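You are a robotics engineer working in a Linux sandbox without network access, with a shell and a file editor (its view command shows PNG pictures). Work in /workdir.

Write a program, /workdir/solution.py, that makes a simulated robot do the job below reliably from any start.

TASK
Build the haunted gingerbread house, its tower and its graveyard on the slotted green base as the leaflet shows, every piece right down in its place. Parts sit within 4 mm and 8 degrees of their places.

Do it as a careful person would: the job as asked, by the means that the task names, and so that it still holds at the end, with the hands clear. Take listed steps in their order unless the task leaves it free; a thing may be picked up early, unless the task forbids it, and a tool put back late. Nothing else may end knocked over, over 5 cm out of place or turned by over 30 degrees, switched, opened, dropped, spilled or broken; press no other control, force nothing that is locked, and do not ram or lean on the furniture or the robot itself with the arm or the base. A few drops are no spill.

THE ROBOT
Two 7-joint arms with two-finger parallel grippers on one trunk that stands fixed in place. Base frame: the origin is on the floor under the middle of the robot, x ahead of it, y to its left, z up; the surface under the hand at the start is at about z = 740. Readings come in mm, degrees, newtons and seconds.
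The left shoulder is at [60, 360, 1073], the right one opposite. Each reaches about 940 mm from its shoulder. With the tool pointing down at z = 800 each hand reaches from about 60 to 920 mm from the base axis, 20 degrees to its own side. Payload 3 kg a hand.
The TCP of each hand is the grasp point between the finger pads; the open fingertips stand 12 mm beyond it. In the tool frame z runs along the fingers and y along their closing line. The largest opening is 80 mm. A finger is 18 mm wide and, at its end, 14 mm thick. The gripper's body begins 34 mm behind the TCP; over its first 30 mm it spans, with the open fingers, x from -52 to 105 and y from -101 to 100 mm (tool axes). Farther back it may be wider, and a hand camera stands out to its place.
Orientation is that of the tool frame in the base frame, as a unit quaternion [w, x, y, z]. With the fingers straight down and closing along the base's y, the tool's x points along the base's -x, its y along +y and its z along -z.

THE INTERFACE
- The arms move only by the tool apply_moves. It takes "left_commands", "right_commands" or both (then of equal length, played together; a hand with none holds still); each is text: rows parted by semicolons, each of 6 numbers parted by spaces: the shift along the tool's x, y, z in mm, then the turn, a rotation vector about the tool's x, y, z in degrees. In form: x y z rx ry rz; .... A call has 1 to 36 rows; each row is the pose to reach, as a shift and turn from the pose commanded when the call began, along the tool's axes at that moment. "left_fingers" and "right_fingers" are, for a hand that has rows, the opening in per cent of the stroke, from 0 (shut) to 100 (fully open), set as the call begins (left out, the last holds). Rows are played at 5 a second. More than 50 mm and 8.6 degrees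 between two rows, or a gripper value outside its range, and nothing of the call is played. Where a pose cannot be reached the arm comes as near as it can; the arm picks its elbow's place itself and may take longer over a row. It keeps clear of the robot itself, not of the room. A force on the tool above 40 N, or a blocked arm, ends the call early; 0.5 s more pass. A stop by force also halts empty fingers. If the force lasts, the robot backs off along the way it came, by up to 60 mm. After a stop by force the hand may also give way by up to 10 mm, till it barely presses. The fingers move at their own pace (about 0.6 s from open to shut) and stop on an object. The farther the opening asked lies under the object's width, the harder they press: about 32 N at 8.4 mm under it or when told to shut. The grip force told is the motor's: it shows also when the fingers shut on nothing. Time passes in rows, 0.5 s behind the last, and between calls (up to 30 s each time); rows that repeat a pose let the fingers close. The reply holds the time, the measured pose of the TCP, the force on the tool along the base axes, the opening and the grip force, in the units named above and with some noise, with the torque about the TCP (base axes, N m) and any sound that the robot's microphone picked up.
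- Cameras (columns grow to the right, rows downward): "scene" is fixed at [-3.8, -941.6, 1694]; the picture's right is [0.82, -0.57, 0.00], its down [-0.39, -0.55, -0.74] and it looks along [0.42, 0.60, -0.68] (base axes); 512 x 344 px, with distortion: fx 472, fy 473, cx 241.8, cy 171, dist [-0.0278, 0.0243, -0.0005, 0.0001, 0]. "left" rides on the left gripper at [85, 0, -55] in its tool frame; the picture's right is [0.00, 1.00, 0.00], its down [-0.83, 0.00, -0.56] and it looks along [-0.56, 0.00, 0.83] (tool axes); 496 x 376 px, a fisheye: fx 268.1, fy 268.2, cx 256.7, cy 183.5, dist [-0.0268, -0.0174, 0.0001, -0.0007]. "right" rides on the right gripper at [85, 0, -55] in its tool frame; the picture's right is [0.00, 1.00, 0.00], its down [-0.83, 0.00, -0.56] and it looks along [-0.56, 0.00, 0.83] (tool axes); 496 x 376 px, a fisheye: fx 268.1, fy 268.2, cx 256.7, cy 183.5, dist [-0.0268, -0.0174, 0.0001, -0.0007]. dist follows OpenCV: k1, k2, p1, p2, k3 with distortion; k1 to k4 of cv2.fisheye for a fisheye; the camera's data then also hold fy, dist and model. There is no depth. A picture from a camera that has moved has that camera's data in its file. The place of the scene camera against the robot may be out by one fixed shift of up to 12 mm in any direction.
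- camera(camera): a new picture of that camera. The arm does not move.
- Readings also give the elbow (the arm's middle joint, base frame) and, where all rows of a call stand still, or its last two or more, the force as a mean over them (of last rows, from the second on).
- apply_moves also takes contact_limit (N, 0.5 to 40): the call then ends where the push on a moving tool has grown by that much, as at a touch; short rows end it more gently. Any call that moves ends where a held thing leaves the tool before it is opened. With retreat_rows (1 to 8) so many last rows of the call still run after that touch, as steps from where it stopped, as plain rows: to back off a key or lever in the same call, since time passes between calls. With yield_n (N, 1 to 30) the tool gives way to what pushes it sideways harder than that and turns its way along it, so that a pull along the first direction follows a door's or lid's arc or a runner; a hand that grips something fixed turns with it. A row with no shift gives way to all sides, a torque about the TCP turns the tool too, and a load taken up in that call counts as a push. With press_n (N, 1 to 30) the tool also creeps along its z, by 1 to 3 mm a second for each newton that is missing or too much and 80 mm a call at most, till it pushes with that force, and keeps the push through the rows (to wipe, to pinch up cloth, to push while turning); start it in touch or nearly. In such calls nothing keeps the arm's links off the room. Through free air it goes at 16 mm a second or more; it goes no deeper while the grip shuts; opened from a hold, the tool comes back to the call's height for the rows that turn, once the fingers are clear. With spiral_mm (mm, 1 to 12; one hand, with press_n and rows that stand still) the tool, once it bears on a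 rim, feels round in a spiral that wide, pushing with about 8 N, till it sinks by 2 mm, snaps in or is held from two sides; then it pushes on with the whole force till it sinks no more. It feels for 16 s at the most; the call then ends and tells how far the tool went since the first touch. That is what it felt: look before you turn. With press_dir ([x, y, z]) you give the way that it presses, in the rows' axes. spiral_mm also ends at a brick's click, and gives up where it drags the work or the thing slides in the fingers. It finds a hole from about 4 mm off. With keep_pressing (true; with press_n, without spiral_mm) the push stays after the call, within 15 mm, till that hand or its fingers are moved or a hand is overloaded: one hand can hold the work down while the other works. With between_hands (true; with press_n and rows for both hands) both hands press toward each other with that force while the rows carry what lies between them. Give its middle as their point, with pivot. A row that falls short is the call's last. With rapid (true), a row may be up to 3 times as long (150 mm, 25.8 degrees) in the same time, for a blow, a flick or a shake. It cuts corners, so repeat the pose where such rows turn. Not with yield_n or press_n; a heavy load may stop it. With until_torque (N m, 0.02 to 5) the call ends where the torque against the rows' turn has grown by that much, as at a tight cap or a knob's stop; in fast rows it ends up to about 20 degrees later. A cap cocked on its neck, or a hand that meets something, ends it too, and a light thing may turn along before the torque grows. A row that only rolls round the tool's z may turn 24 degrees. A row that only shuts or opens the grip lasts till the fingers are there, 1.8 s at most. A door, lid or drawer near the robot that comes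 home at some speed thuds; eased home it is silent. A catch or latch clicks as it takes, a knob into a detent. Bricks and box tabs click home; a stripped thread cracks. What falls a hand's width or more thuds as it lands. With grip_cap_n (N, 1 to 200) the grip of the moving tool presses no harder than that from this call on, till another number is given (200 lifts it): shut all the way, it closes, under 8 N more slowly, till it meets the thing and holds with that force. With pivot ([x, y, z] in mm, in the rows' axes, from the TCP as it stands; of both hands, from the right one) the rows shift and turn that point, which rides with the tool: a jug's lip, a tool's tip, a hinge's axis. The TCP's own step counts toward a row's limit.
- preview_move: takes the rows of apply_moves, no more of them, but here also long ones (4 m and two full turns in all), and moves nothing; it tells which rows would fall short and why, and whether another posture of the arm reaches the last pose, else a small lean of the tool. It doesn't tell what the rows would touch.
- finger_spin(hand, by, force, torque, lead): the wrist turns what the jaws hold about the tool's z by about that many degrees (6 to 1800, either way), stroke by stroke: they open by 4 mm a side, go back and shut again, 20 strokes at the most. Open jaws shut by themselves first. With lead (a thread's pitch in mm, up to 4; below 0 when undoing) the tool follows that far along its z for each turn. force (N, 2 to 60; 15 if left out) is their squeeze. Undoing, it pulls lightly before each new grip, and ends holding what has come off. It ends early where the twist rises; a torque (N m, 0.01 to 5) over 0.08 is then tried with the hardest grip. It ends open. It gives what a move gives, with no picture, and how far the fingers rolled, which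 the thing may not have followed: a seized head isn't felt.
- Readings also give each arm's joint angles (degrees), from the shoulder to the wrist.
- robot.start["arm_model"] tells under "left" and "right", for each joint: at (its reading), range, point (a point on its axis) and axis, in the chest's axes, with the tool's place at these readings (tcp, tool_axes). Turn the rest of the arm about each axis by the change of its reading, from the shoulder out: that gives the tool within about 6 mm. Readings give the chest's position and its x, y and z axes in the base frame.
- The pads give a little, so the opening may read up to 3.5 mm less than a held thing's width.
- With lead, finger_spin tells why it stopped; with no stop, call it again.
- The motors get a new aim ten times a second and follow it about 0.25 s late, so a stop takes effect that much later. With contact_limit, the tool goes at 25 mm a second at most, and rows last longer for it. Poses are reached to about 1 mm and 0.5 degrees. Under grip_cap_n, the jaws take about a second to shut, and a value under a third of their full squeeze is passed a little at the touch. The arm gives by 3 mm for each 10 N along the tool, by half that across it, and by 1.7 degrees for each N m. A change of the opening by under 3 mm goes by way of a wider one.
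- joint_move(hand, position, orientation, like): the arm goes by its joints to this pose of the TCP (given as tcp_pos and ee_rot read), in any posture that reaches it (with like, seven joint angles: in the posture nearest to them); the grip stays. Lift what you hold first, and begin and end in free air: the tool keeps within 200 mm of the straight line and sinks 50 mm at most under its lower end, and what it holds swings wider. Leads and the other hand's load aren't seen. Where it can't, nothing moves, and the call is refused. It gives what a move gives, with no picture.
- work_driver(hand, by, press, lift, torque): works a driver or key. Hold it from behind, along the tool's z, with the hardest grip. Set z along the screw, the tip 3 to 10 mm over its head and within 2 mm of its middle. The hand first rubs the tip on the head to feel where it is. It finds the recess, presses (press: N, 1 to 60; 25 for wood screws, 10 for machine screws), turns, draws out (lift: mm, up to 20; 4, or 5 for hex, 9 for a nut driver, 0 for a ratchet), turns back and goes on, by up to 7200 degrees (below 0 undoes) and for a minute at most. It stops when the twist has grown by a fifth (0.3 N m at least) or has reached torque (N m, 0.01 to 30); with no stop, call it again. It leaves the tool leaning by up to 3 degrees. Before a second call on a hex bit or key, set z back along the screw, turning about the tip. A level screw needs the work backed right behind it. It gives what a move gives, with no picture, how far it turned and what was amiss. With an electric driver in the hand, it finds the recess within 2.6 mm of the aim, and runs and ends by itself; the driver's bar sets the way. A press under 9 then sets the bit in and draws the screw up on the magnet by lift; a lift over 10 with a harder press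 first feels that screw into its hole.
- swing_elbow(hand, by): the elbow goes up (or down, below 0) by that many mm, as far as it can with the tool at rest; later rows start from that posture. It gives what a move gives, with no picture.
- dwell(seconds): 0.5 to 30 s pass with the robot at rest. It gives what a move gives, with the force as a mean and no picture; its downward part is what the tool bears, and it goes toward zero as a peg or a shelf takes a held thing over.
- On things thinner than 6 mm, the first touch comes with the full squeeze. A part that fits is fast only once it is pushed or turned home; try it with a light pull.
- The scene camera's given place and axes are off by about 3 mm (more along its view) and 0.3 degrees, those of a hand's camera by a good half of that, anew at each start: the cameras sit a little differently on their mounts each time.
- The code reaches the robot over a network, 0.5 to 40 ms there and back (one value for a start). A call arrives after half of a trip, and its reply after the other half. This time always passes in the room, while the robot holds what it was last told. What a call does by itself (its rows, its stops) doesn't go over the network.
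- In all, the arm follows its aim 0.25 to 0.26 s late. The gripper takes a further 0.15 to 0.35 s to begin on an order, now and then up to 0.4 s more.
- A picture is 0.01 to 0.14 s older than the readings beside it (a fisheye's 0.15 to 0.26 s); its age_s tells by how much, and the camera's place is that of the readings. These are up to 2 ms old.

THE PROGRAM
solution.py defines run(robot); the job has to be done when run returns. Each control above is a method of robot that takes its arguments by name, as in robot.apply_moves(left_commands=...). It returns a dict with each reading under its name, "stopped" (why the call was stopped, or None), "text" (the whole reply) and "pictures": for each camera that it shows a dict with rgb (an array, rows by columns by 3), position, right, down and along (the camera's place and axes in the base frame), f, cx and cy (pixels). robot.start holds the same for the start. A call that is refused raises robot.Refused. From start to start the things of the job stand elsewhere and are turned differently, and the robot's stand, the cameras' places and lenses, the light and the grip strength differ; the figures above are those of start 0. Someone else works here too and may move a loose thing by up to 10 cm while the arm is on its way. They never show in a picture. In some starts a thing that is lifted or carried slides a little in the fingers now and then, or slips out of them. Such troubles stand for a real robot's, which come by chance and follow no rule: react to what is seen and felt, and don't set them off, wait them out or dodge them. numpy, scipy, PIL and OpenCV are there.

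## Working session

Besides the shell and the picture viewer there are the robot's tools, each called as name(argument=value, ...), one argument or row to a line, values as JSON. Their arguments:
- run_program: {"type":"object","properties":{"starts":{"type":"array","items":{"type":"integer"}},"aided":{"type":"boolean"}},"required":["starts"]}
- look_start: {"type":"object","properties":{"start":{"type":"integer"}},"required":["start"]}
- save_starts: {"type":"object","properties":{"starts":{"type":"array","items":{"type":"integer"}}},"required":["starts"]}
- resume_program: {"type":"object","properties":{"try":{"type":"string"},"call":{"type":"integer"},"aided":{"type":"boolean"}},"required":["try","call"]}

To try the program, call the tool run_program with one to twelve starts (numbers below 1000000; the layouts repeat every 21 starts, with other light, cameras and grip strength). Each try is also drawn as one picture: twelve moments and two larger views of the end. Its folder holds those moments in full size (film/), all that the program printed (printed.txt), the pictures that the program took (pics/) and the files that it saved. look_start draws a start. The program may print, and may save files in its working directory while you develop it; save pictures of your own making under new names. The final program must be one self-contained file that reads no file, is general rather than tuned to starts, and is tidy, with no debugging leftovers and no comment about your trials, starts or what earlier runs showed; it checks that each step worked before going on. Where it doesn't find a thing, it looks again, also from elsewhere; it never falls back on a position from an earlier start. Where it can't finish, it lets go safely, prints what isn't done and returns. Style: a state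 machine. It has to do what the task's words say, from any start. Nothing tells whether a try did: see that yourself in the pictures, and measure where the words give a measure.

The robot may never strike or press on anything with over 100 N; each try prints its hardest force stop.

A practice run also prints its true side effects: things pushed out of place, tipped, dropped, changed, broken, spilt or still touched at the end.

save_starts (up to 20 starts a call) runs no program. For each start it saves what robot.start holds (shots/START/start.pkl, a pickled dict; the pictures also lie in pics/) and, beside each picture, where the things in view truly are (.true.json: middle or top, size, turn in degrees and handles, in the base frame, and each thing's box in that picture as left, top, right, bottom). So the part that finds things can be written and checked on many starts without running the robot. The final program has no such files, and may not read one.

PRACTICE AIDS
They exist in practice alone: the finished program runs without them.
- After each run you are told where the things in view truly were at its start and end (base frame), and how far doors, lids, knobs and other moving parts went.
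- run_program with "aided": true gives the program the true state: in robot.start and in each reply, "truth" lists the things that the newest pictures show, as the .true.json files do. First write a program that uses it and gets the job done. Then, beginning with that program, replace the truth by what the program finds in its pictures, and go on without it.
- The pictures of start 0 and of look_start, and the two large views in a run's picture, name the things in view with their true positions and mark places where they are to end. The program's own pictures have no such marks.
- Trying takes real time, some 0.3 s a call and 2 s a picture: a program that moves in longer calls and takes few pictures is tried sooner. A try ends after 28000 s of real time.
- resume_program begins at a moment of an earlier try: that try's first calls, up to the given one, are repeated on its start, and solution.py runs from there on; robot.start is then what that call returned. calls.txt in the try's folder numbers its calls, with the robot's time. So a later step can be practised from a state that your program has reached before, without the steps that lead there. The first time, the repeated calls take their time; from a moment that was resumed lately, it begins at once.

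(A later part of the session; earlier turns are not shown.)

```bash
cd /workdir/dev; cat src/45_plan.py src/50_body.py
```

```text
@dataclass
class Leg:
    """One carrying of a part: where it is let go, what each twist there costs later, and by how many of its
    sides it is turned there; the hand, the grasp and its width; and the posture and the opening for picking
    it up or, once it is held, for letting it go. If it is let go into the other hand, that hand's leg is the next."""
    cost: float
    part: Thing
    place: Place
    later: np.ndarray
    twist: int
    hand: str
    grasp: np.ndarray
    width: float
    joints: np.ndarray
    opening: float
    next: object = None


def cheapest(legs):
    """The cheapest of these legs; None if none of them can be gone."""
    return min((leg for leg in legs if leg and leg.cost < np.inf), key=lambda leg: leg.cost, default=None)


FACED, WELL_FACED = 0.35, 1.2


def heading_costs(part):
    """The cost of each twist at the part's place, for showing another side than the leaflet does."""
    kind = part.kind
    return (20 if kind.faces == 1 else 3) * (part.faced > FACED) * (np.arange(kind.sides) % (kind.sides // kind.faces) > 0)


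# Points all over the bench and beside it, and a round patch of points about one.
SITES = np.array(list(product(range(-465, 466, 15), range(-120, 121, 15), [0])), float)
PATCH = np.vstack([[0, 0], circle(0.5, 6), circle(1, 12)]) @ np.eye(2, 3)
# Poses over the bench at which the hands may meet; x points from the left one to the right one.
MEETINGS = np.array([shift(x, y, z) @ turn(z=heading) @ turn(x=roll) for x, y, z, heading, roll in product(
    (-260, -190, 0, 190, 260), (-100, -20), (90, 140, 210), (-30, 0, 30), range(0, 360, 30))])


class Ways:
    """The ways in which a part can be carried from where it is."""
    STOPOVER, HANDOVER = 3.0, 5.0

    def __init__(self, world, arms, part):
        self.world, self.arms, self.part, self.barred = world, arms, part, []
        self.terrain, self.grasps = Terrain(world.seen(part)), grasps_of(part.kind)

    @cached_property
    def start(self):
        """The stances at the part as it is, with a price on those that are like a misgrip."""
        start = self.at(self.part.pose, self.part.seated)
        for here, tool in product(start, self.part.misgrips):
            alike = np.linalg.norm(here.tools[..., :3, 3] - tool[:3, 3], axis=-1) < 9
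            alike &= (np.abs(here.tools[..., :3, 1] @ tool[:3, 1]) > 0.9) & (here.tools[..., :3, 2] @ tool[:3, 2] > 0.9)
            here.pick_cost += 1.5 * alike
        return start

    def pick_cost(self):
        return min(here.pick_cost.min() for here in self.start)

    def at(self, pose, seated=True):
        return [stances(self.terrain, self.arms[hand], self.grasps, pose, seated) for hand in HANDS]

    def costs(self, start, end):
        """The cost of each way between two poses: by the twist at the end, hand, side and number."""
        return np.array([[here.pick_cost + np.roll(there.put_cost, -twist, 0) for here, there in zip(start, end)]
                         for twist in range(self.part.kind.sides)])

    def pick_leg(self, costs, place, later=None, twist=0):
        """The leg that begins with the cheapest of these grasps (by hand, side and number)."""
        hand, side, number = np.unravel_index(costs.argmin(), costs.shape)
        here = self.start[hand]
        return Leg(costs.min(), self.part, place, later, twist, HANDS[hand], self.grasps.tools[side, number],
                   self.grasps.widths[number], here.joints[side, number], here.pick_opening[side, number])

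    def leg(self, place, end, later):
        """The best leg to this place, given what each twist there costs later."""
        costs = self.costs(self.start, end) + np.reshape(later, (-1, 1, 1, 1))
        twist = costs.min((1, 2, 3)).argmin()
        return self.pick_leg(costs[twist], place, later, twist)

    def passed(self, costs):
        """Given what each grasp (by hand, side and number) costs from then on, the same if the other hand first takes over."""
        return np.array([[(passing_costs(self.part.kind) + np.roll(taken, -side, 0)).min((1, 2)) for side in range(len(taken))]
                         for taken in costs[::-1]]) + self.HANDOVER + self.part.stopovers

    def handover(self, costs):
        """The best leg into the other hand, given what each grasp costs from then on."""
        return self.pick_leg(self.passed(costs) + [here.pick_cost for here in self.start], Place(0, self.part.name, None, "air"))

    def rests(self):
        """Places on level, free patches beside the base where the part can be laid, in each way and heading."""
        world, part = self.world, self.part
        patches = carry(world.bench.pose, SITES[:, None] + max(26, 0.8 * part.shape.radius) * PATCH)
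        patches[..., 2] = world.floor(patches) + 20
        middles = patches[:, 0]
        free = (np.ptp(patches[..., 2], axis=1) == 0) & (self.terrain.room(patches) > 19)
        free &= np.linalg.norm(middles - world.base.middle, axis=1) > 190
        nearest = np.min([np.linalg.norm(middles - other.middle, axis=1) for other in world.seen(part)], axis=0)
        merits = np.minimum(nearest, 130) - 0.2 * np.linalg.norm(middles - part.middle, axis=1) - 0.2 * middles[:, 0]
        for _ in range(2):
            if free.any():
                middle = middles[free][merits[free].argmax()]
                free &= np.linalg.norm(middles - middle, axis=1) > 100
                for tilt, heading in product(part.kind.rests[bool(part.kind.peg):], range(0, 360, 60)):
                    pose = shift(*middle) @ turn(z=heading) @ turn(x=tilt) @ shift(*-part.shape.middle)
                    yield Place(0, part.name, inverse(world.bench.pose) @ world.laid_down(part.shape, pose), "bench", False)

    def stopover(self, stop, end, later):
        """A socket, the stances there and, by the part's twist there, the least cost of taking it on to the end."""
        middle = self.at(self.world.goal(stop))
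        costs = self.costs(middle, end).min((1, 2, 3))
        least = np.array([np.min(costs + np.roll(later, -twist)) for twist in range(len(later))])
        return stop, middle, least + self.STOPOVER + self.part.stopovers + (stop.on == "base")

    def first_leg(self, place):
        """The first leg of the best way to this place of the leaflet, if there is one. If the direct way is hard, the
        part may be gripped anew in a socket on the way, or be passed from hand to hand once or twice."""
        end, later = self.at(self.world.goal(place)), heading_costs(self.part)
        ends = [(place, end, later)]
        best = cheapest([self.leg(*ends[0])])
        if max(self.pick_cost(), min(there.put_cost.min() for there in end)) == np.inf:
            return None
        if not best or best.cost > 6 + self.part.stopovers:
            ends += [self.stopover(stop, end, later) for stop in self.world.sockets(self.part)]
            best = cheapest(self.leg(*each) for each in ends)
        if not best or best.cost > 9 + self.part.stopovers:
            costs = np.min([[np.roll(there.put_cost, -twist, 0) + price for there in stances]
                            for stop, stances, prices in ends if stop not in self.barred for twist, price in enumerate(prices)]
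                           or [np.full((len(HANDS), *self.grasps.tools.shape[:2]), np.inf)], axis=0)
            best = cheapest([best, self.handover(np.minimum(costs, self.passed(costs)))])
        return best

    def leg_aside(self):
        """The leg that puts the part aside where it is handy, if there is one."""
        for stops in ([socket for socket in self.world.sockets(self.part) if socket.on == "bench"], self.rests()):
            middles = [(stop, self.at(self.world.goal(stop), stop.socket)) for stop in stops]
            best = cheapest(self.leg(stop, middle, min(there.pick_cost.min() for there in middle)) for stop, middle in middles)
            if best:
                return best
        return None


class WaysOn(Ways):
    """The ways in which the part of a leg can be carried on as it sits in the hand, but not to the barred places."""

    def __init__(self, body, leg, barred):
        super().__init__(body.world, body.arms, leg.part)
        self.last, self.barred, self.joints = leg, barred, body.joints(leg.hand)
        self.grasp = inverse(body.loads[leg.hand][1])
        tools = np.array([[leg.part.kind.twist(side) @ self.grasp] for side in range(leg.part.kind.sides)])
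        self.held = Grasps(tools, np.array([leg.width]), np.zeros(1))

    def pick_cost(self):
        return 0.0

    def leg(self, place, _, later):
        last = self.last
        end = stances(self.terrain, self.arms[last.hand], self.held, self.world.goal(place), place.socket)
        costs = end.put_cost[:, 0] + later + np.linalg.norm((end.joints[:, 0] - self.joints) * JOINT_WEIGHTS, axis=1) / 150
        twist = np.argmin(costs + 2 * (place is last.place) * (np.arange(len(costs)) != last.twist))
        return replace(last, cost=np.inf if place in self.barred else costs[twist], place=place, later=later, twist=twist,
                       grasp=self.grasp, joints=end.joints[twist, 0], opening=end.put_opening[twist, 0], next=None)

    def meeting(self, grasps):
        """The best pose for the part while the hands hold it with these grasps, its cost, and by hand the postures
        there and a stand-off away."""
        world, shape = self.world, self.part.shape
        across = Rotation.align_vectors([grasps["left"][:3, 2] - grasps["right"][:3, 2]], [(1, 0, 0)])[0]
        poses = world.bench.pose @ MEETINGS @ inverse(pose_of(shape.middle, across.as_matrix()))
        costs = MEETINGS[:, 2, 3] / 60 + 3 * (world.floor(carry(poses, shape.middle[None])[:, 0]) == BASE_Z)
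        costs += crowding(self.terrain.room(carry(poses, shape.corners)) - 13)
        postures = {}
        for hand, grasp in grasps.items():
            arm, tools = self.arms[hand], poses @ grasp
            near = arm.solve(tools)[0]
            for back in (0, STAND_OFF):
                postures[hand, back], strains = arm.solve(tools @ shift(z=-back), near)
                rooms = self.terrain.arm_room(tools @ shift(z=-back), arm.balls(postures[hand, back]))
                costs += strains + crowding(rooms - 6) + (angle_between(tools[:, :3, 2], -UP) / 75) ** 2
        costs += np.linalg.norm((postures[self.last.hand, 0] - self.joints) * JOINT_WEIGHTS, axis=1) / 100
        return poses[costs.argmin()], costs.min(), {key: joints[costs.argmin()] for key, joints in postures.items()}

    def handover(self, costs):
        last, giver, taker = self.last, self.last.hand, OTHER[self.last.hand]
        costs = costs[HANDS.index(taker)] + taking_costs(self.part.kind, self.grasp, last.width)
        for side, number in zip(*np.unravel_index(np.argsort(costs, axis=None)[:5], costs.shape)):
            grasp, width = self.grasps.tools[side, number], self.grasps.widths[number]
            pose, cost, postures = self.meeting({giver: self.grasp, taker: grasp})
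            if cost < np.inf:
                leg = replace(last, cost=costs[side, number] + self.HANDOVER + self.part.stopovers, twist=0, grasp=self.grasp,
                              place=Place(0, self.part.name, inverse(self.world.bench.pose) @ pose, "air"),
                              joints=postures[giver, 0], opening=min(STROKE, last.width + SLACK))
                return replace(leg, next=replace(leg, hand=taker, grasp=grasp, width=width, joints=postures[taker, STAND_OFF],
                                                 opening=min(STROKE, width + SLACK)))
        return None


def best_leg(world, arms, place):
    """The first leg for filling this place with one of the parts seen, if there is one."""
    parts = [part for part in world.spare_parts(place.kind) if part.pose is not None]
    there = [part for part in parts if np.linalg.norm((part.pose - world.goal(place))[:3, 3]) < 25]
    return cheapest(Ways(world, arms, part).first_leg(place) for part in there or parts)


def rehearsal(world):
    """Fills the open places of a copy of the world one by one, yielding the copy and the place before each."""
    world = world.copy()
    for place in world.open_places():
        yield world, place
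        place.part = world.spare_parts(place.kind)[0]
        place.part.pose, place.part.seated, place.part.doubt = world.goal(place), True, 0


def within_reach(world, arms):
    """Whether the hands can let every part go at its place with ease, as the base now stands."""
    world = world.copy()
    for part in world.spare_parts():
        part.pose = None
    for later, place in rehearsal(world):
        terrain, grasps = Terrain(later.seen()), grasps_of(KINDS[place.kind])
        if all(stances(terrain, arm, grasps, later.goal(place), True).put_cost.min() > 7 for arm in arms.values()):
            return False
    return True


def shut_in(world, arms):
    """The loose parts that will be much harder to pick up in their turn than they are now."""
    parts = []
    for later, place in rehearsal(world):
        part = later.spare_parts(place.kind)[0]
        now = world.parts[later.parts.index(part)]
        if part.pose is not None and not part.seated and (cost := Ways(later, arms, part).pick_cost()) > 3.5:
            parts += [now] * bool(cost > Ways(world, arms, now).pick_cost() + 2)
    return parts


# ----------------------------------------------------------------------------------------------
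# Sliding the base to where the hands can reach all of it
# ----------------------------------------------------------------------------------------------

BASE_RIM = np.unique(BASE.edges["at"][:, :2].round(), axis=0) @ np.eye(2, 3) - 7.5 * UP
BASE_SPOTS = np.array(list(product(range(-54, 55, 3), range(-141, 61, 3), [BASE_Z - RACK_Z])))


def base_path(world, arms):
    """Close poses that lead the base, as clear of the racks as can be, to between them and square to the
    bench. The path is empty if the hands reach all its places where it stands, or if it would jam."""
    if within_reach(world, arms):
        return []
    terrain = Terrain([world.bench] + world.borne_by(world.bench) + [world.leaflet] * (world.leaflet.pose is not None))
    start = inverse(world.bench.pose) @ world.base.pose
    spots, strides = np.array([shift(*spot) for spot in BASE_SPOTS]), cdist(BASE_SPOTS, BASE_SPOTS, "sqeuclidean")
    costs, trail = cdist([start[:3, 3]], BASE_SPOTS, "sqeuclidean")[0], []
    for heading in yaw_of(start) * np.linspace(1.1, -0.3, 80).clip(0, 1):
        poses, totals = world.bench.pose @ spots @ turn(z=heading), costs + strides
        rooms = terrain.room(carry(poses, BASE_RIM))
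        costs = totals.min(1) + np.maximum(0, 9 - rooms) ** 4 + np.maximum(0, poses[:, 0, 3] - 780)
        trail.append((poses, rooms, totals.argmin(1)))
    wish = 0, min(-15, 700 - world.bench.pose[0, 3]), 0
    spot, path = (costs + 4 * cdist([wish], BASE_SPOTS, "sqeuclidean")[0]).argmin(), []
    for poses, rooms, before in trail[::-1]:
        if rooms[spot] < 1:
            return []
        path, spot = [poses[spot]] + path, before[spot]
    return path


def handle_leg(world, arms, place, path):
    """The leg on which the side wall in this place, gripped low by its ends, draws the base along the path."""
    ways = Ways(world, arms, place.part)
    ends = ways.at(path[-1] @ inverse(world.base.pose) @ place.part.pose)
    for here, there in zip(ways.start, ends):
        fit_for_it = (ways.grasps.widths > 2 * PANEL) & (np.abs(there.joints - here.joints)[..., 6] < 150)
        here.pick_cost += np.where(fit_for_it, ways.grasps.tools[0, :, 2, 3] / 10, np.inf)
    return cheapest([ways.leg(place, ends, np.array([0, np.inf]))])


def swept_parts(world, path):
    """The loose parts that the base would touch on this path."""
    return [part for part in world.spare_parts() if part.pose is not None and not part.seated
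            and Terrain([part]).room(carry(np.array(path), BASE_RIM)).min() < 5]


# ----------------------------------------------------------------------------------------------
# Moving the arms
# ----------------------------------------------------------------------------------------------

class Setback(Exception):
    """A step did not go as meant."""


ROW_SHIFT, ROW_TURN, CALL_ROWS = 45.0, 8.0, 36
SHORT = "the arm fell short"
JOINT_WEIGHTS = np.array([1.6, 1.4, 1.0, 1.0, 0.6, 0.6, 0.35])
DETOURS = np.array([(-back, 0, up) for back in (0, 50, 130, 250) for up in (0, 30, 70, 120, 180, 260)][1:], float)


def between(start, goal, step=ROW_SHIFT, swing=ROW_TURN):
    """Poses on the straight way from start to goal, a row apart; the last is the goal."""
    distance, angle = apart(start, goal)
    shares = np.linspace(0, 1, 1 + max(1, int(np.ceil(max(distance / step, angle / swing)))))[1:]
    spin = rotation_vector(start[:3, :3].T @ goal[:3, :3])
    return [shift(*(share * (goal - start)[:3, 3])) @ start @ turn(*(share * spin)) for share in shares]


def as_rows(start, poses):
    steps = inverse(start) @ np.array(poses)
    rows = np.hstack([steps[:, :3, 3], rotation_vector(steps[:, :3, :3])])
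    return "; ".join(" ".join(f"{value:.3f}" for value in row) for row in rows)


class Body:
    """The robot with its newest readings, what each hand holds (a part and its pose in the tool), and
    each hand's drift: the move from where it reads as being to where its camera last showed it to be."""

    def __init__(self, robot, world):
        self.robot, self.world, self.reading = robot, world, robot.start
        self.arms = arms_of(robot.start)
        self.loads, self.drifts = {hand: None for hand in HANDS}, {hand: np.eye(4) for hand in HANDS}

    def tool(self, hand):
        w, x, y, z = self.reading[f"{hand}_ee_rot"]
        return self.drifts[hand] @ pose_of(self.reading[f"{hand}_tcp_pos"], Rotation.from_quat([x, y, z, w]).as_matrix())

    def joints(self, hand):
        return self.arms[hand].solve(self.tool(hand)[None], np.array([self.reading[f"{hand}_joint angles"]]))[0][0]

    def gap(self, hand):
        return self.reading[f"{hand}_finger_gap"]

    def balls(self, hand):
        """Balls that cover this arm, with the berth that the robot gives it; also its load and their way down."""
        balls = self.arms[hand].all_balls(self.joints(hand)[None])[0] + (0, 0, 0, BERTH)
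        if self.loads[hand]:
            part, in_tool = self.loads[hand]
            balls = np.vstack([balls, [*carry(self.tool(hand) @ in_tool, part.shape.middle), part.shape.radius]])
            balls = np.vstack([balls, balls - (0, 0, APPROACH, 0)])
        return balls

    def place_loads(self):
        """Notes in the world where the parts in the hands now are."""
        for hand, load in self.loads.items():
            if load:
                load[0].pose = self.tool(hand) @ load[1]

    def terrain(self, *but):
        return Terrain(self.world.seen(*but, *(load[0] for load in self.loads.values() if load)))

    def play(self, hand, poses, opening=None, **options):
        """Takes the tool through these poses. Returns why it was stopped, if it was."""
        poses = list(poses)
        while poses:
            start = self.tool(hand)
            turns = np.linalg.norm(rotation_vector(start[:3, :3].T @ np.array(poses)[:CALL_ROWS - 1, :3, :3]), axis=1)
            count = max(1, (np.maximum.accumulate(turns) < 150).sum())
            call, poses = between(start, poses[0])[:-1][:1] + poses[:count], poses[count:]
            orders = {f"{hand}_commands": as_rows(start, call), **options}
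            if opening is not None:
                orders[f"{hand}_fingers"], opening = float(np.clip(100 * opening / STROKE, 0, 100)), None
            self.reading = self.robot.apply_moves(**orders)
            if self.reading["stopped"]:
                return self.reading["stopped"]
            if apart(self.tool(hand), call[-1])[0] > 25:
                return SHORT
        return None

    def slide(self, hand, goal, step=ROW_SHIFT, **options):
        """A straight move."""
        return self.play(hand, between(self.tool(hand), goal, step), **options)

    def settle(self, hand, goal, within):
        """Small moves until the tool reads as being at the goal."""
        for _ in range(3):
            distance, angle = apart(self.tool(hand), goal)
            if distance < within and angle < 2 * within:
                break
            self.slide(hand, goal, 15)

    def fingers(self, hand, opening):
        self.play(hand, [self.tool(hand)], opening)

    def rest(self):
        self.reading = self.robot.dwell(seconds=0.5)

    def room_along(self, hand, postures, terrain, others, gaps):
        """The room around the arm, its load and its hand, with each of these gaps, at each posture."""
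        arm = self.arms[hand]
        tools, balls = arm.forward(postures)[0], arm.all_balls(postures)
        rooms = [terrain.arm_room(tools, arm.balls(postures)) + 2, ball_gap(balls, others) - 10,
                 ball_gap(balls[:, -len(HAND_BALLS):], arm.trunk) - 10, *(terrain.finger_room(tools, gap) for gap in gaps)]
        if self.loads[hand]:
            part, in_tool = self.loads[hand]
            rooms.append(terrain.room(carry(tools @ in_tool, part.shape.skin[::2])))
        return np.min(rooms, axis=0)

    def route(self, hand, goal, terrain, gaps):
        """Legs of close postures that lead to the goal posture through free air, with a load low and over the
        bench; None if there are none."""
        arm, others = self.arms[hand], self.balls(OTHER[hand])
        ends = np.array([self.joints(hand), goal])
        end_tools = arm.forward(ends)[0]
        end_rooms = self.room_along(hand, ends, terrain, others, gaps)
        nodes = [ends, [arm.home, np.r_[arm.home[:6], ends[0, 6]], np.r_[arm.home[:6], ends[1, 6]]]]
        for joints, tool in zip(ends, end_tools):
            postures, strain = arm.solve(np.array([shift(*way) @ tool for way in DETOURS]), np.tile(joints, (len(DETOURS), 1)))
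            nodes.append(postures[np.isfinite(strain)])
        nodes = np.concatenate(nodes)

        def is_free(postures):
            away = np.linalg.norm(arm.forward(postures)[0][:, None, :3, 3] - end_tools[:, :3, 3], axis=2)
            wanted = np.minimum(14, (np.minimum(end_rooms, 10) - 1.5 + 0.08 * np.maximum(0, away - 40)).min(1))
            return self.room_along(hand, postures, terrain, others, gaps) >= wanted

        def leg(a, b):
            return np.linspace(nodes[a], nodes[b], 2 + int(np.linalg.norm((nodes[a] - nodes[b]) * JOINT_WEIGHTS) / 1.5))

        nodes = nodes[is_free(nodes) | (np.arange(len(nodes)) < 2)]
        lengths = 8 + np.linalg.norm((nodes[:, None] - nodes) * JOINT_WEIGHTS, axis=2)
        if self.loads[hand]:
            _, y, z = carry(inverse(self.world.bench.pose), arm.forward(nodes)[0][:, :3, 3]).T
            lengths += np.maximum(0, z) / 5 + 2 * np.maximum(0, -120 - y)
        checked = set()
        for _ in range(400):
            before = dijkstra(lengths, indices=1, return_predecessors=True)[1]
            if before[0] < 0:
                return None
            path = [0]
            while path[-1] != 1:
                path.append(before[path[-1]])
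            for a, b in zip(path, path[1:]):
                if (a, b) not in checked and not is_free(leg(a, b)).all():
                    lengths[a, b] = lengths[b, a] = 0
                    break
                checked.add((a, b))
            else:
                return [leg(a, b) for a, b in zip(path, path[1:])]
        return None

    def travel(self, hand, goal, opening=None, may_park=True):
        """Takes the arm to this posture through free air, moving the other arm away if need be."""
        terrain, gaps = self.terrain(), np.unique(np.linspace(self.gap(hand), opening or self.gap(hand), 3).round())
        crowded = ball_gap(self.arms[hand].all_balls(goal[None]), self.balls(OTHER[hand]))[0] < 20
        may_park &= not (self.is_parked(OTHER[hand]) or self.loads[OTHER[hand]])
        legs = None if crowded and may_park else self.route(hand, goal, terrain, gaps)
        if legs is None and may_park:
            self.park(OTHER[hand], goal is not self.arms[hand].home and not self.loads[hand])
            legs, may_park = self.route(hand, goal, terrain, gaps), False
        if legs is None:
            raise Setback(f"no free way for the {hand} arm")
        poses = [self.tool(hand)]
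        for leg in legs:
            tools = self.arms[hand].forward(leg)[0]
            paces = np.clip(self.room_along(hand, leg, terrain, self.balls(OTHER[hand]), gaps) / 18, 0.4, 1)
            for tool, beyond, pace in zip(tools, tools[1:], paces[1:]):
                distance, angle = apart(poses[-1], beyond)
                if distance > pace * ROW_SHIFT or angle > pace * ROW_TURN:
                    poses += between(poses[-1], tool)
            poses += between(poses[-1], tools[-1]) + [tools[-1]]
        stopped = self.play(hand, poses[1:-1], opening)
        if stopped == SHORT and may_park:
            self.park(OTHER[hand], False)
            self.travel(hand, goal, opening, False)
        elif stopped:
            raise Setback(f"the {hand} arm was stopped on its way: {stopped}")

    def is_parked(self, hand):
        return np.linalg.norm(self.tool(hand)[:3, 3] - self.arms[hand].forward(self.arms[hand].home[None])[0][0, :3, 3]) < 30

    def park(self, hand, may_park=True):
        if not self.is_parked(hand):
            self.travel(hand, self.arms[hand].home, may_park=may_park)
```

```bash
cd /workdir/dev; cat src/30_arm.py; cat hooks.py drops.py build.py
```

```text
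# ----------------------------------------------------------------------------------------------
# The robot's body
# ----------------------------------------------------------------------------------------------

HANDS = ("left", "right")
OTHER = {"left": "right", "right": "left"}
STROKE = 80.0
DOWN = turn(y=180)
# The hand's camera in the tool's frame; its axes are the picture's right, down and line of sight.
LENS = pose_of((85, 0, -55), np.array([[0, 1, 0], [-0.8263, 0, -0.5632], [-0.5632, 0, 0.8263]]).T)

# Boxes (x, y, z ranges in the tool's frame): a finger, with y counted from its pad, and the hand.
FINGER = [((-9, 9), (0, 13.4), (-4.5, 12.4)), ((-10, 10), (8, 19.5), (-13, -4.5)), ((-10.5, 10.5), (10, 26), (-34, -13))]
PALM = [((-18, 18), (-96, 96), (-42, -34)), ((-22, 22), (-103, 103), (-78, -40)), ((-30, 30), (-103, 103), (-105, -78)),
        ((-52, -22), (-16, 16), (-82, -43)), ((74, 110), (-14, 14), (-80, -45)), ((28, 76), (-6, 6), (-97, -66)),
        ((-45, 45), (-45, 45), (-200, -100)), ((0, 80), (-80, 0), (-150, -105)), ((-8, 8), (-100, -45), (-122, -105))]
HAND_BALLS = np.array([(0, 0, -12, 30), (0, -72, -70, 45), (0, -25, -70, 48), (0, 25, -70, 48), (0, 72, -70, 45),
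                       (0, -40, -10, 28), (0, 40, -10, 28), (90, 0, -63, 26), (-35, 0, -62, 30), (0, 0, -140, 55),
                       (45, -45, -128, 40)], float)
PAD_Z, TIP_Z, APPROACH, STAND_OFF, BERTH, SLACK = 4.0, 12.4, 40.0, 150.0, 42.0, 11.0
MIRROR = np.array([1, -1, 1])


def gripper_boxes(gap, sweep=0.0):
    """The low and high corners of the gripper's boxes, drawn out backwards by sweep."""
    finger = np.array(FINGER, float) + [[0], [gap / 2], [0]]
    boxes = np.sort(np.concatenate([finger, finger * MIRROR[:, None], PALM]), axis=2)
    return boxes[..., 0] - (0, 0, sweep), boxes[..., 1]


def box_depth(points, boxes):
    """How deep each point lies in the boxes (below zero: outside)."""
    low, high = boxes
    return np.minimum(points[:, None] - low, high - points[:, None]).min(2).max(1)


def box_skin(boxes, spacing, sweep=0.0):
    """Points on the outside of these boxes, drawn out backwards by sweep."""
    low, high = np.array(boxes, float)[..., 0] - (0, 0, sweep), np.array(boxes, float)[..., 1]
    points = np.array([point for a, b in zip(low, high) for point in product(
        *(np.linspace(u, v, 1 + int(np.ceil((v - u) / spacing))) for u, v in zip(a, b)))])
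    return points[box_depth(points, (low, high)) < 0.1]


FINGER_SKIN, PALM_SKIN = box_skin(FINGER, 4.5), box_skin(PALM[:6], 9)
WRIST_SKIN = box_skin(PALM[6:], 20)


@dataclass
class Grasps:
    """All grasps of a kind: the tool's poses in the part's frame by side and number, the part's
    width between the pads and the cost by number."""
    tools: np.ndarray
    widths: np.ndarray
    costs: np.ndarray


def pad_points(kind, heading, lean):
    """Where on the pads (x, z, cost) a hold may lie with the tool at this lean: in their middle; from the
    side also at their tips, and on a panel's rim at their corners, as a lying part needs."""
    points, tilt = [(0, PAD_Z, 0)], np.radians(90 - abs(lean))
    if kind.sides > 2 and 60 <= abs(lean) <= 150:
        points.append((0, PAD_Z + 4, 1.6))
    if kind.sides == 2 and kind.peg and heading == ALONG and 35 < abs(lean) < 145:
        inset = min(9, 1.2 / max(abs(np.sin(tilt)), 0.01))
        points.append(((9 - inset) * np.sign(lean * tilt), TIP_Z - (2.4 - inset * abs(np.sin(tilt))) / np.cos(tilt),
                       2 + 3 * abs(tilt)))
    return points


@cache
def grasps_of(kind):
    """Each hold of the kind, with the tool leaning about the closing line as far as it can."""
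    found = []
    leans = range(-180, 180, 15 if kind.sides == ROUND else 10)
    for (middle, heading, slant, cost), lean in product(kind.holds, leans):
        for x, z, price in pad_points(kind, heading, lean):
            tool = shift(*middle) @ turn(y=slant) @ turn(z=heading) @ turn(y=lean) @ DOWN @ shift(-x, 0, -z)
            skin = carry(inverse(tool), kind.shape.skin)
            pinched = skin[(np.abs(skin[:, [0, 2]] - (0, PAD_Z)) < 9).all(1), 1]
            if len(pinched) < 4:
                continue
            width, aside = np.ptp(pinched), (pinched.max() + pinched.min()) / 2
            if width < STROKE - 4 and box_depth(skin - (0, aside, 0), gripper_boxes(width + 3, APPROACH)).max() < -1:
                found.append((tool @ shift(y=aside), width, cost + price))
    tools, widths, costs = map(np.array, zip(*found))
    return Grasps(np.array([kind.twist(side) @ tools for side in range(kind.sides)]), widths, costs)


def gripper_gaps(width, tools, widths):
    """The gaps between a gripper at the origin and one at each of these poses, as both come and go along their
    fingers and open these by the slack from their widths."""
    low, high = gripper_boxes(0, STAND_OFF)
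    outward = np.outer(np.repeat([1, -1, 0], [len(FINGER), len(FINGER), len(PALM)]), (0, 1, 0))
    halves, middles = (high - low) / 2 + np.abs(outward) * SLACK / 4, (high + low) / 2 + outward * SLACK / 4
    theirs = tools[:, :3, :3].transpose(0, 2, 1)
    own = np.broadcast_to(np.eye(3), theirs.shape)
    axes = unit(np.concatenate([own, theirs, np.cross(own[:, :, None], theirs[:, None]).reshape(-1, 9, 3)], 1))
    here, there, own_reach, their_reach = map(np.float32, (
        axes @ (middles + outward * width / 2).T, axes @ carry(tools, middles + outward * widths[:, None, None] / 2).swapaxes(1, 2),
        np.abs(axes) @ halves.T, np.abs(axes @ tools[:, :3, :3]) @ halves.T))
    return (np.abs(here[..., None] - there[:, :, None]) - own_reach[..., None] - their_reach[:, :, None]).max(1).min((1, 2))


class Arm:
    """An arm's kinematics, from the robot's own description. Works on many postures at once. Its rival
    is the other arm when parked, as balls."""

    def __init__(self, model, chest):
        self.at = np.array(model["at"], float)
        self.low, self.high = np.array(model["range"], float).T
        self.points = carry(chest, np.array(model["point"], float))
        self.axes = unit(np.array(model["axis"], float)) @ chest[:3, :3].T
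        tool_axes = Rotation.from_matrix(np.array(model["tool_axes"], float).T).as_matrix()
        self.tool = chest @ pose_of(model["tcp"], tool_axes)
        self.shoulder = self.points[0]
        self.roll_sign = np.sign(self.axes[6] @ self.tool[:3, 2])
        self.home = self.solve((shift(370, 1.45 * self.shoulder[1], 1080) @ DOWN)[None])[0][0]
        self.trunk = np.array([(*(self.shoulder - (0, 0, drop)), 110) for drop in (0, 150, 300)])
        self.rival = None

    def forward(self, joints):
        """The tool's poses, and a point on each joint's axis with that axis."""
        moved = np.tile(np.eye(4), (len(joints), 1, 1))
        points, axes = [], []
        for point, axis, change in zip(self.points, self.axes, np.radians(joints - self.at).T):
            points.append(moved[:, :3, :3] @ point + moved[:, :3, 3])
            axes.append(moved[:, :3, :3] @ axis)
            cross = np.cross(np.eye(3), axis)
            step = np.tile(np.eye(4), (len(joints), 1, 1))
            step[:, :3, :3] += np.sin(change)[:, None, None] * cross + (1 - np.cos(change))[:, None, None] * (cross @ cross)
            step[:, :3, 3] = point - step[:, :3, :3] @ point
            moved = moved @ step
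        return moved @ self.tool, np.stack(points, 1), np.stack(axes, 1)

    def step_towards(self, joints, goals, ease):
        """One damped step towards the goals that also eases the elbow up. Returns joints and misses."""
        tools, points, axes = self.forward(joints)
        twist = Rotation.from_matrix(goals[:, :3, :3] @ tools[:, :3, :3].transpose(0, 2, 1)).as_rotvec()
        error = np.hstack([(goals[:, :3, 3] - tools[:, :3, 3]) / 300, twist])
        miss = np.linalg.norm(error, axis=1)
        error *= np.minimum(1, 0.4 / np.maximum(miss, 1e-9))[:, None]
        rates = np.concatenate([np.cross(axes, tools[:, None, :3, 3] - points) / 300, axes], 2)
        wish = -ease * np.radians(joints) * (0, 0, 1, 0, 0.3, 0, 0)
        stiffness = rates.transpose(0, 2, 1) @ rates + (1e-4 + 0.05 * miss ** 2)[:, None, None] * np.eye(6)
        wanted = error - (wish[:, None] @ rates)[:, 0]
        change = (rates @ np.linalg.solve(stiffness, wanted[..., None]))[..., 0] + wish
        joints = joints + np.degrees(np.clip(change, -0.4, 0.4))
        joints[:, :6] = np.clip(joints[:, :6], self.low[:6] + (4, 4, 4, 24, 4, 6), self.high[:6] - 4)
        return joints, 300 * miss

    def solve(self, goals, joints=None):
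        """An elbow-up posture for each goal, near the joints if given, and its strain (inf where the
        goal is out of reach)."""
        if not len(goals):
            return np.zeros((0, 7)), np.zeros(0)
        middle = (self.low[6] + self.high[6]) / 2
        if joints is None:
            reach = goals[:, :3, 3] - 200 * goals[:, :3, 2] - self.shoulder
            joints = np.tile([0.0, 25, 0, 105, 0, 50, 0], (len(goals), 1))
            joints[:, 0] = np.degrees(np.arctan2(reach[:, 1], reach[:, 0])) * np.sign(self.axes[0, 2])
            off = self.forward(joints)[0][:, :3, :3].transpose(0, 2, 1) @ goals[:, :3, :3]
            joints[:, 6] = self.roll_sign * np.degrees(np.arctan2(off[:, 1, 0] - off[:, 0, 1], off[:, 0, 0] + off[:, 1, 1]))
            for _ in range(14):
                joints, _ = self.step_towards(joints, goals, 0.3)
            joints[:, 6] = (joints[:, 6] - middle + 180) % 360 - 180 + middle
        for _ in range(8):
            joints, miss = self.step_towards(joints, goals, 0.0)
        return joints, np.where(miss < 0.5, self.strain(joints), np.inf)

    def strain(self, joints):
        """A cost for postures near full stretch, near a straight wrist or near a joint's end."""
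        room = np.minimum(joints - self.low, self.high - joints)
        cost = (np.maximum(0, 62 - joints[:, 3]) / 20) ** 2 + (np.maximum(0, 22 - joints[:, 5]) / 16) ** 2
        cost += ((np.maximum(0, 30 - room) / 20) ** 2 * (1, 1, 1, 0.3, 1, 0, 1)).sum(1) + (joints[:, 4] / 150) ** 2
        return np.where((room[:, 6] > 7) & (joints[:, 3] > 37), cost, np.inf)

    def balls(self, joints):
        """Balls (x, y, z, radius) that cover the arm, from the upper arm to the wrist."""
        tools, points, _ = self.forward(joints)
        elbow, wrist = points[:, 3], points[:, 4]
        head = tools[:, :3, 3] - 207 * tools[:, :3, 2]
        chain = [((self.shoulder + elbow) / 2, 80), (elbow, 95), (wrist, 68), (head, 55)]
        chain += [(elbow + share * (wrist - elbow), 72) for share in (0.3, 0.55, 0.8)]
        return np.stack([np.column_stack([middle, np.full(len(tools), radius)]) for middle, radius in chain], 1)

    def all_balls(self, joints):
        """Balls that cover the arm and its hand."""
        hand = np.tile(HAND_BALLS, (len(joints), 1, 1))
        hand[..., :3] = carry(self.forward(joints)[0], HAND_BALLS[:, :3])
        return np.concatenate([self.balls(joints), hand], 1)


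def arms_of(start):
    """The two arms, from the robot's first reading."""
    chest = pose_of(start["chest position"], np.array(start["chest axes"]).T)
    arms = {hand: Arm(start["arm_model"][hand], chest) for hand in HANDS}
    for hand, arm in arms.items():
        arms[OTHER[hand]].rival = arm.all_balls(arm.home[None])[0] + (0, 0, 0, BERTH)
    return arms


def ball_gap(sets, balls):
    """The gap between each set of balls and these balls."""
    return (np.linalg.norm(sets[..., None, :3] - balls[:, :3], axis=-1) - sets[..., None, 3] - balls[:, 3]).min((-1, -2))


import time, pickle, resource, builtins, traceback
_T0=time.time(); _LOG=[]; _B=[None]; _LAST=[None]; _F=open('dbg.txt','w')
def _p(*a): builtins.print(*a,file=_F,flush=True)
def print(*a): _p('!!',*a); builtins.print(*a)
def _r(a,n=1): return np.round(np.asarray(a,float),n).tolist()
def _tw(a,b):
    d=inverse(a)@b; return _r(np.r_[d[:3,3],rotation_vector(d[:3,:3])])
def _wrap(cls,name,after):
    f=getattr(cls,name)
    def g(self,*a,**k):
        r=f(self,*a,**k); after(self,r,*a,**k); return r
    setattr(cls,name,g)
def _state(name):
    f=getattr(Builder,name)
    def g(self):
        c=time.process_time(); _B[0]=self
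        try:
            r=f(self); _snap(self,r)
            if _STOP and _STOP(self,name,r): return State.DONE
            return r
        finally:
            l=self.leg
            _p(f"[{self.body.reading['clock']:.0f}s c{_N[0]} p{_N[1]} cpu{time.process_time()-c:.1f}] {name}"+(f" {l.part.name} {l.hand} cost {l.cost:.1f} w{l.width:.0f} lean {angle_between((l.part.pose@l.grasp)[:3,2],-UP):.0f} -> {l.place.on} {l.place.kind} step {l.place.step}" if l and name=='plan' and l.part.pose is not None else ''))
            w=self.world
            _LOG.append((name,_N[0],_N[1],[(t.pose,t.seated,t.faced,t.doubt) for t in [w.base,w.bench,w.leaflet]+w.parts],[w.parts.index(p.part) if p.part else None for p in w.places],{h:(c.mount,c.tints) for h,c in self.eyes.cameras.items()} if name=='survey' else None))
            pickle.dump((_LOG,_V),open('log.pkl','wb'))
    setattr(Builder,name,g)
for _n in State:
    if _n is not State.DONE: _state(_n.name.lower())
_N=[0,0]; _V=[]; _RESUME=None; _STOP=None
class _Robot:
    def __init__(s,r): s.r=r; s.start=r.start; s.Refused=r.Refused
    def __getattr__(s,n):
        def g(**k):
            _N[0]+=1; _N[1]+=n=='camera'
            r=getattr(s.r,n)(**k)
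            if n=='apply_moves' and (r['stopped'] or 'press_n' in k):
                h='left' if 'left_commands' in k else 'right'
                _p('      stop:',str(r['stopped'])[:70],'F',r[h+'_contact_force'],'spiral' if 'spiral_mm' in k else 'press' if 'press_n' in k else '',[v for q,v in r.items() if 'first touch' in q])
            if n=='apply_moves': _LAST[0]=k,r['text']
            snd=[(q,v) for q,v in r.items() if 'sound' in q or 'heard' in q]
            if snd: _p('      sound',snd)
            return r
        return g
def _look(self,r,*hands):
    b=self.body; w=self.world
    for h,v in zip(hands,r): _V.append((h,[(b.gap(x),b.tool(x)) for x in HANDS],[t.pose for t in [w.base,w.bench,w.leaflet]+w.parts],self.cameras[h].mount,{x:(w.parts.index(l[0]),l[1]) for x,l in b.loads.items() if l},v.drift))
_wrap(Eyes,'look',_look)
_judge=judge; _last=[None,True]
def judge(views,shape,pose,others):
    v=_judge(views,shape,pose,others)
    if _last[0] is None or _last[1] or v.edges>_last[0].edges: _last[0]=v
    return v
_found=[None]
_wrap(Search,'near',lambda s,r,*a:_found.__setitem__(0,r) if _found[0] is None or r.worth>_found[0].worth else None)
_wrap(Search,'best',lambda s,r,*a:_found.__setitem__(0,r))
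def _moved(cls,name,get):
    f=getattr(cls,name)
    def g(self,*a,**k):
        _found[0]=None; _last[:]=None,name!='measure_load'
        t=get(self,*a); p=None if t.pose is None else t.pose.copy(); r=f(self,*a,**k); q=t.pose; v=_found[0].verdict if _found[0] else _last[0]
        _p(f"    {name} {t.name} p{_N[1]}",r,_tw(p,q) if p is not None and q is not None and name!='search' else None if q is None else (_r(q[:3,3]),round(angle_between(q[:3,2],UP)),t.seated),f"e{v.edges:.2f} n{v.seen:.0f}" if v else '',f"w{_found[0].worth:.2f}" if _found[0] else '', f'faced {t.faced:.1f}' if t.faced else '')
        return r
    setattr(cls,name,g)
for _n in ('follow_ground','confirm','search','measure_seat','find_ground'): _moved(Eyes,_n,lambda s,t,*a:t)
_moved(Eyes,'measure_load',lambda s,h,*a:s.body.loads[h][0])
def _short(self,r,hand,poses,*a,**k):
    if r=='the arm fell short': _p('      SHORT',_LAST[0][0],'\n',_LAST[0][1])
_wrap(Body,'play',_short)
_lg=Builder.let_go
def _let_go(self,o):
    h=self.leg.hand
    if self.leg.place.part is None: _p('    release',_tw(self.goal(),self.leg.part.pose),'F',self.body.reading[h+'_contact_force'],'gap',self.body.gap(h),'lean %.0f'%angle_between(self.body.tool(h)[:3,2],-UP))
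    _lg(self,o)
Builder.let_go=_let_go
def run(robot):
    try:
        if _RESUME:
            b,st,n=_load(_RESUME[0],_RESUME[1],_Robot(robot),*_RESUME[2:]); _N[0]=n[0]; b.body.reading=robot.start
            def first(): del b.survey; return State[st]
            b.survey=first; b.run()
        else: Builder(_Robot(robot)).run()
    except Exception: _p(traceback.format_exc()); raise
    w=_B[0].world
    _p('final',[(p.name,_r(p.middle,0)) for p in w.parts if p.pose is not None])
    print('sim %.0f s, real %.0f s, cpu %.0f s, mem %.0f MB'%(_B[0].body.reading['clock'],time.time()-_T0,time.process_time(),resource.getrusage(0).ru_maxrss/1000))
import io, zlib
_FIXED={**{('k',n):k for n,k in KINDS.items()},**{('s',n):k.shape for n,k in KINDS.items()},('b',0):BASE,('b',1):BENCH,('b',2):LEAFLET}
_IDS={id(v):k for k,v in _FIXED.items()}
class _Pk(pickle.Pickler):
    def persistent_id(s,o): return 'robot' if isinstance(o,_Robot) else _IDS.get(id(o))
def _snap(b,state):
    r=b.body.reading; b.body.reading={k:v for k,v in r.items() if k not in('pictures','arm_model')}
    f=io.BytesIO()
    class P(_Pk):
        def reducer_override(s,o):
            if type(o).__name__ in _CLASSES and type(o) is globals()[type(o).__name__]: return (_new,(type(o).__name__,),o.__dict__)
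            return NotImplemented
        def persistent_id(s,o): return 'new' if o is _new else _Pk.persistent_id(s,o)
    P(f).dump((b,state.name,list(_N))); b.body.reading=r
    with open('snaps.pkl','ab') as g: pickle.dump((_N[0],state.name,zlib.compress(f.getvalue())),g)
_CLASSES=('Builder','World','Body','Eyes','Camera','Arm','Thing','Place',"Leg","Aim")
def _new(n): return object.__new__(globals()[n])
def _load(folder,call,robot=None,state=None):
    g=open(f'/workdir/runs/{folder}/snaps.pkl','rb')
    while True:
        c,s,z=pickle.load(g)
        if c==call and state in (None,s): break
    class U(pickle.Unpickler):
        def persistent_load(s,k): return robot if k=='robot' else _new if k=='new' else _FIXED[tuple(k)]
    return U(io.BytesIO(zlib.decompress(z))).load()
_ORDER=[12,13,14,0,3,15,11]; _DROPPED={14,0,3,15,11}; _DIAG=True
_DROP=[]; _RNG=[None]
_play=Body.play
def _dplay(self,hand,poses,opening=None,**o):
    poses=list(poses)
    if _DROP and self.loads[hand] and len(poses)>4 and not o:
        k=int(_DROP.pop()*len(poses))
        if k: _play(self,hand,poses[:k])
        self.place_loads(); _p('    DROP at',_r(self.loads[hand][0].middle,0))
        _play(self,hand,poses[k:k+2],min(80,self.gap(hand)+14))
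        _play(self,hand,[self.tool(hand)],0)
        return 'the held thing left the tool'
    return _play(self,hand,poses,opening,**o)
Body.play=_dplay
_init=Builder.__init__
def _dinit(self,robot):
    _init(self,robot); w=self.world
    self.todrop=[w.places[i] for i in _DROPPED]
    if _ORDER: w.places=[w.places[i] for i in _ORDER]
    self.seed=int(robot.start['pictures']['left']['rgb'].sum())%1000
Builder.__init__=_dinit
_lift=Builder.lift
def _dlift(self):
    r=_lift(self); pl=self.world.open_places()[0]
    if pl in self.todrop and self.leg.part.name==pl.kind:
        self.todrop.remove(pl); self.seed+=1; _DROP.append(np.random.default_rng(self.seed).uniform(0.05,0.95))
    return r
Builder.lift=_dlift
_plan=Builder.plan
def _dplan(self):
    o=self.world.open_places()
    if o and _ORDER and (self.count(('plans',o[0]))>7 or self.counts[('no way',o[0])]>1):
        _p('    SKIP',o[0].kind); self.world.places.remove(o[0])
    return _plan(self)
Builder.plan=_dplan
if _ORDER: Builder.inspect=lambda self: State.FINISH
if _DIAG:
    _G=grasps_of(KINDS['gravestone']); _h=np.abs(_G.tools[0][:,0,1]); _G.costs[(_h>0.1)&(_h<0.95)]-=3
import glob,sys
src=''.join(open(f).read() for f in sorted(glob.glob('/workdir/dev/src/*.py'))).rstrip()+'\n'
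open('/workdir/dev/sol.py','w').write(src)
if len(sys.argv)>1:
    extra=''.join('\n\n'+open(f'/workdir/dev/{a}.py').read() for a in sys.argv[1:] if a!='final')
    open('/workdir/solution.py','w').write(src+extra)
```

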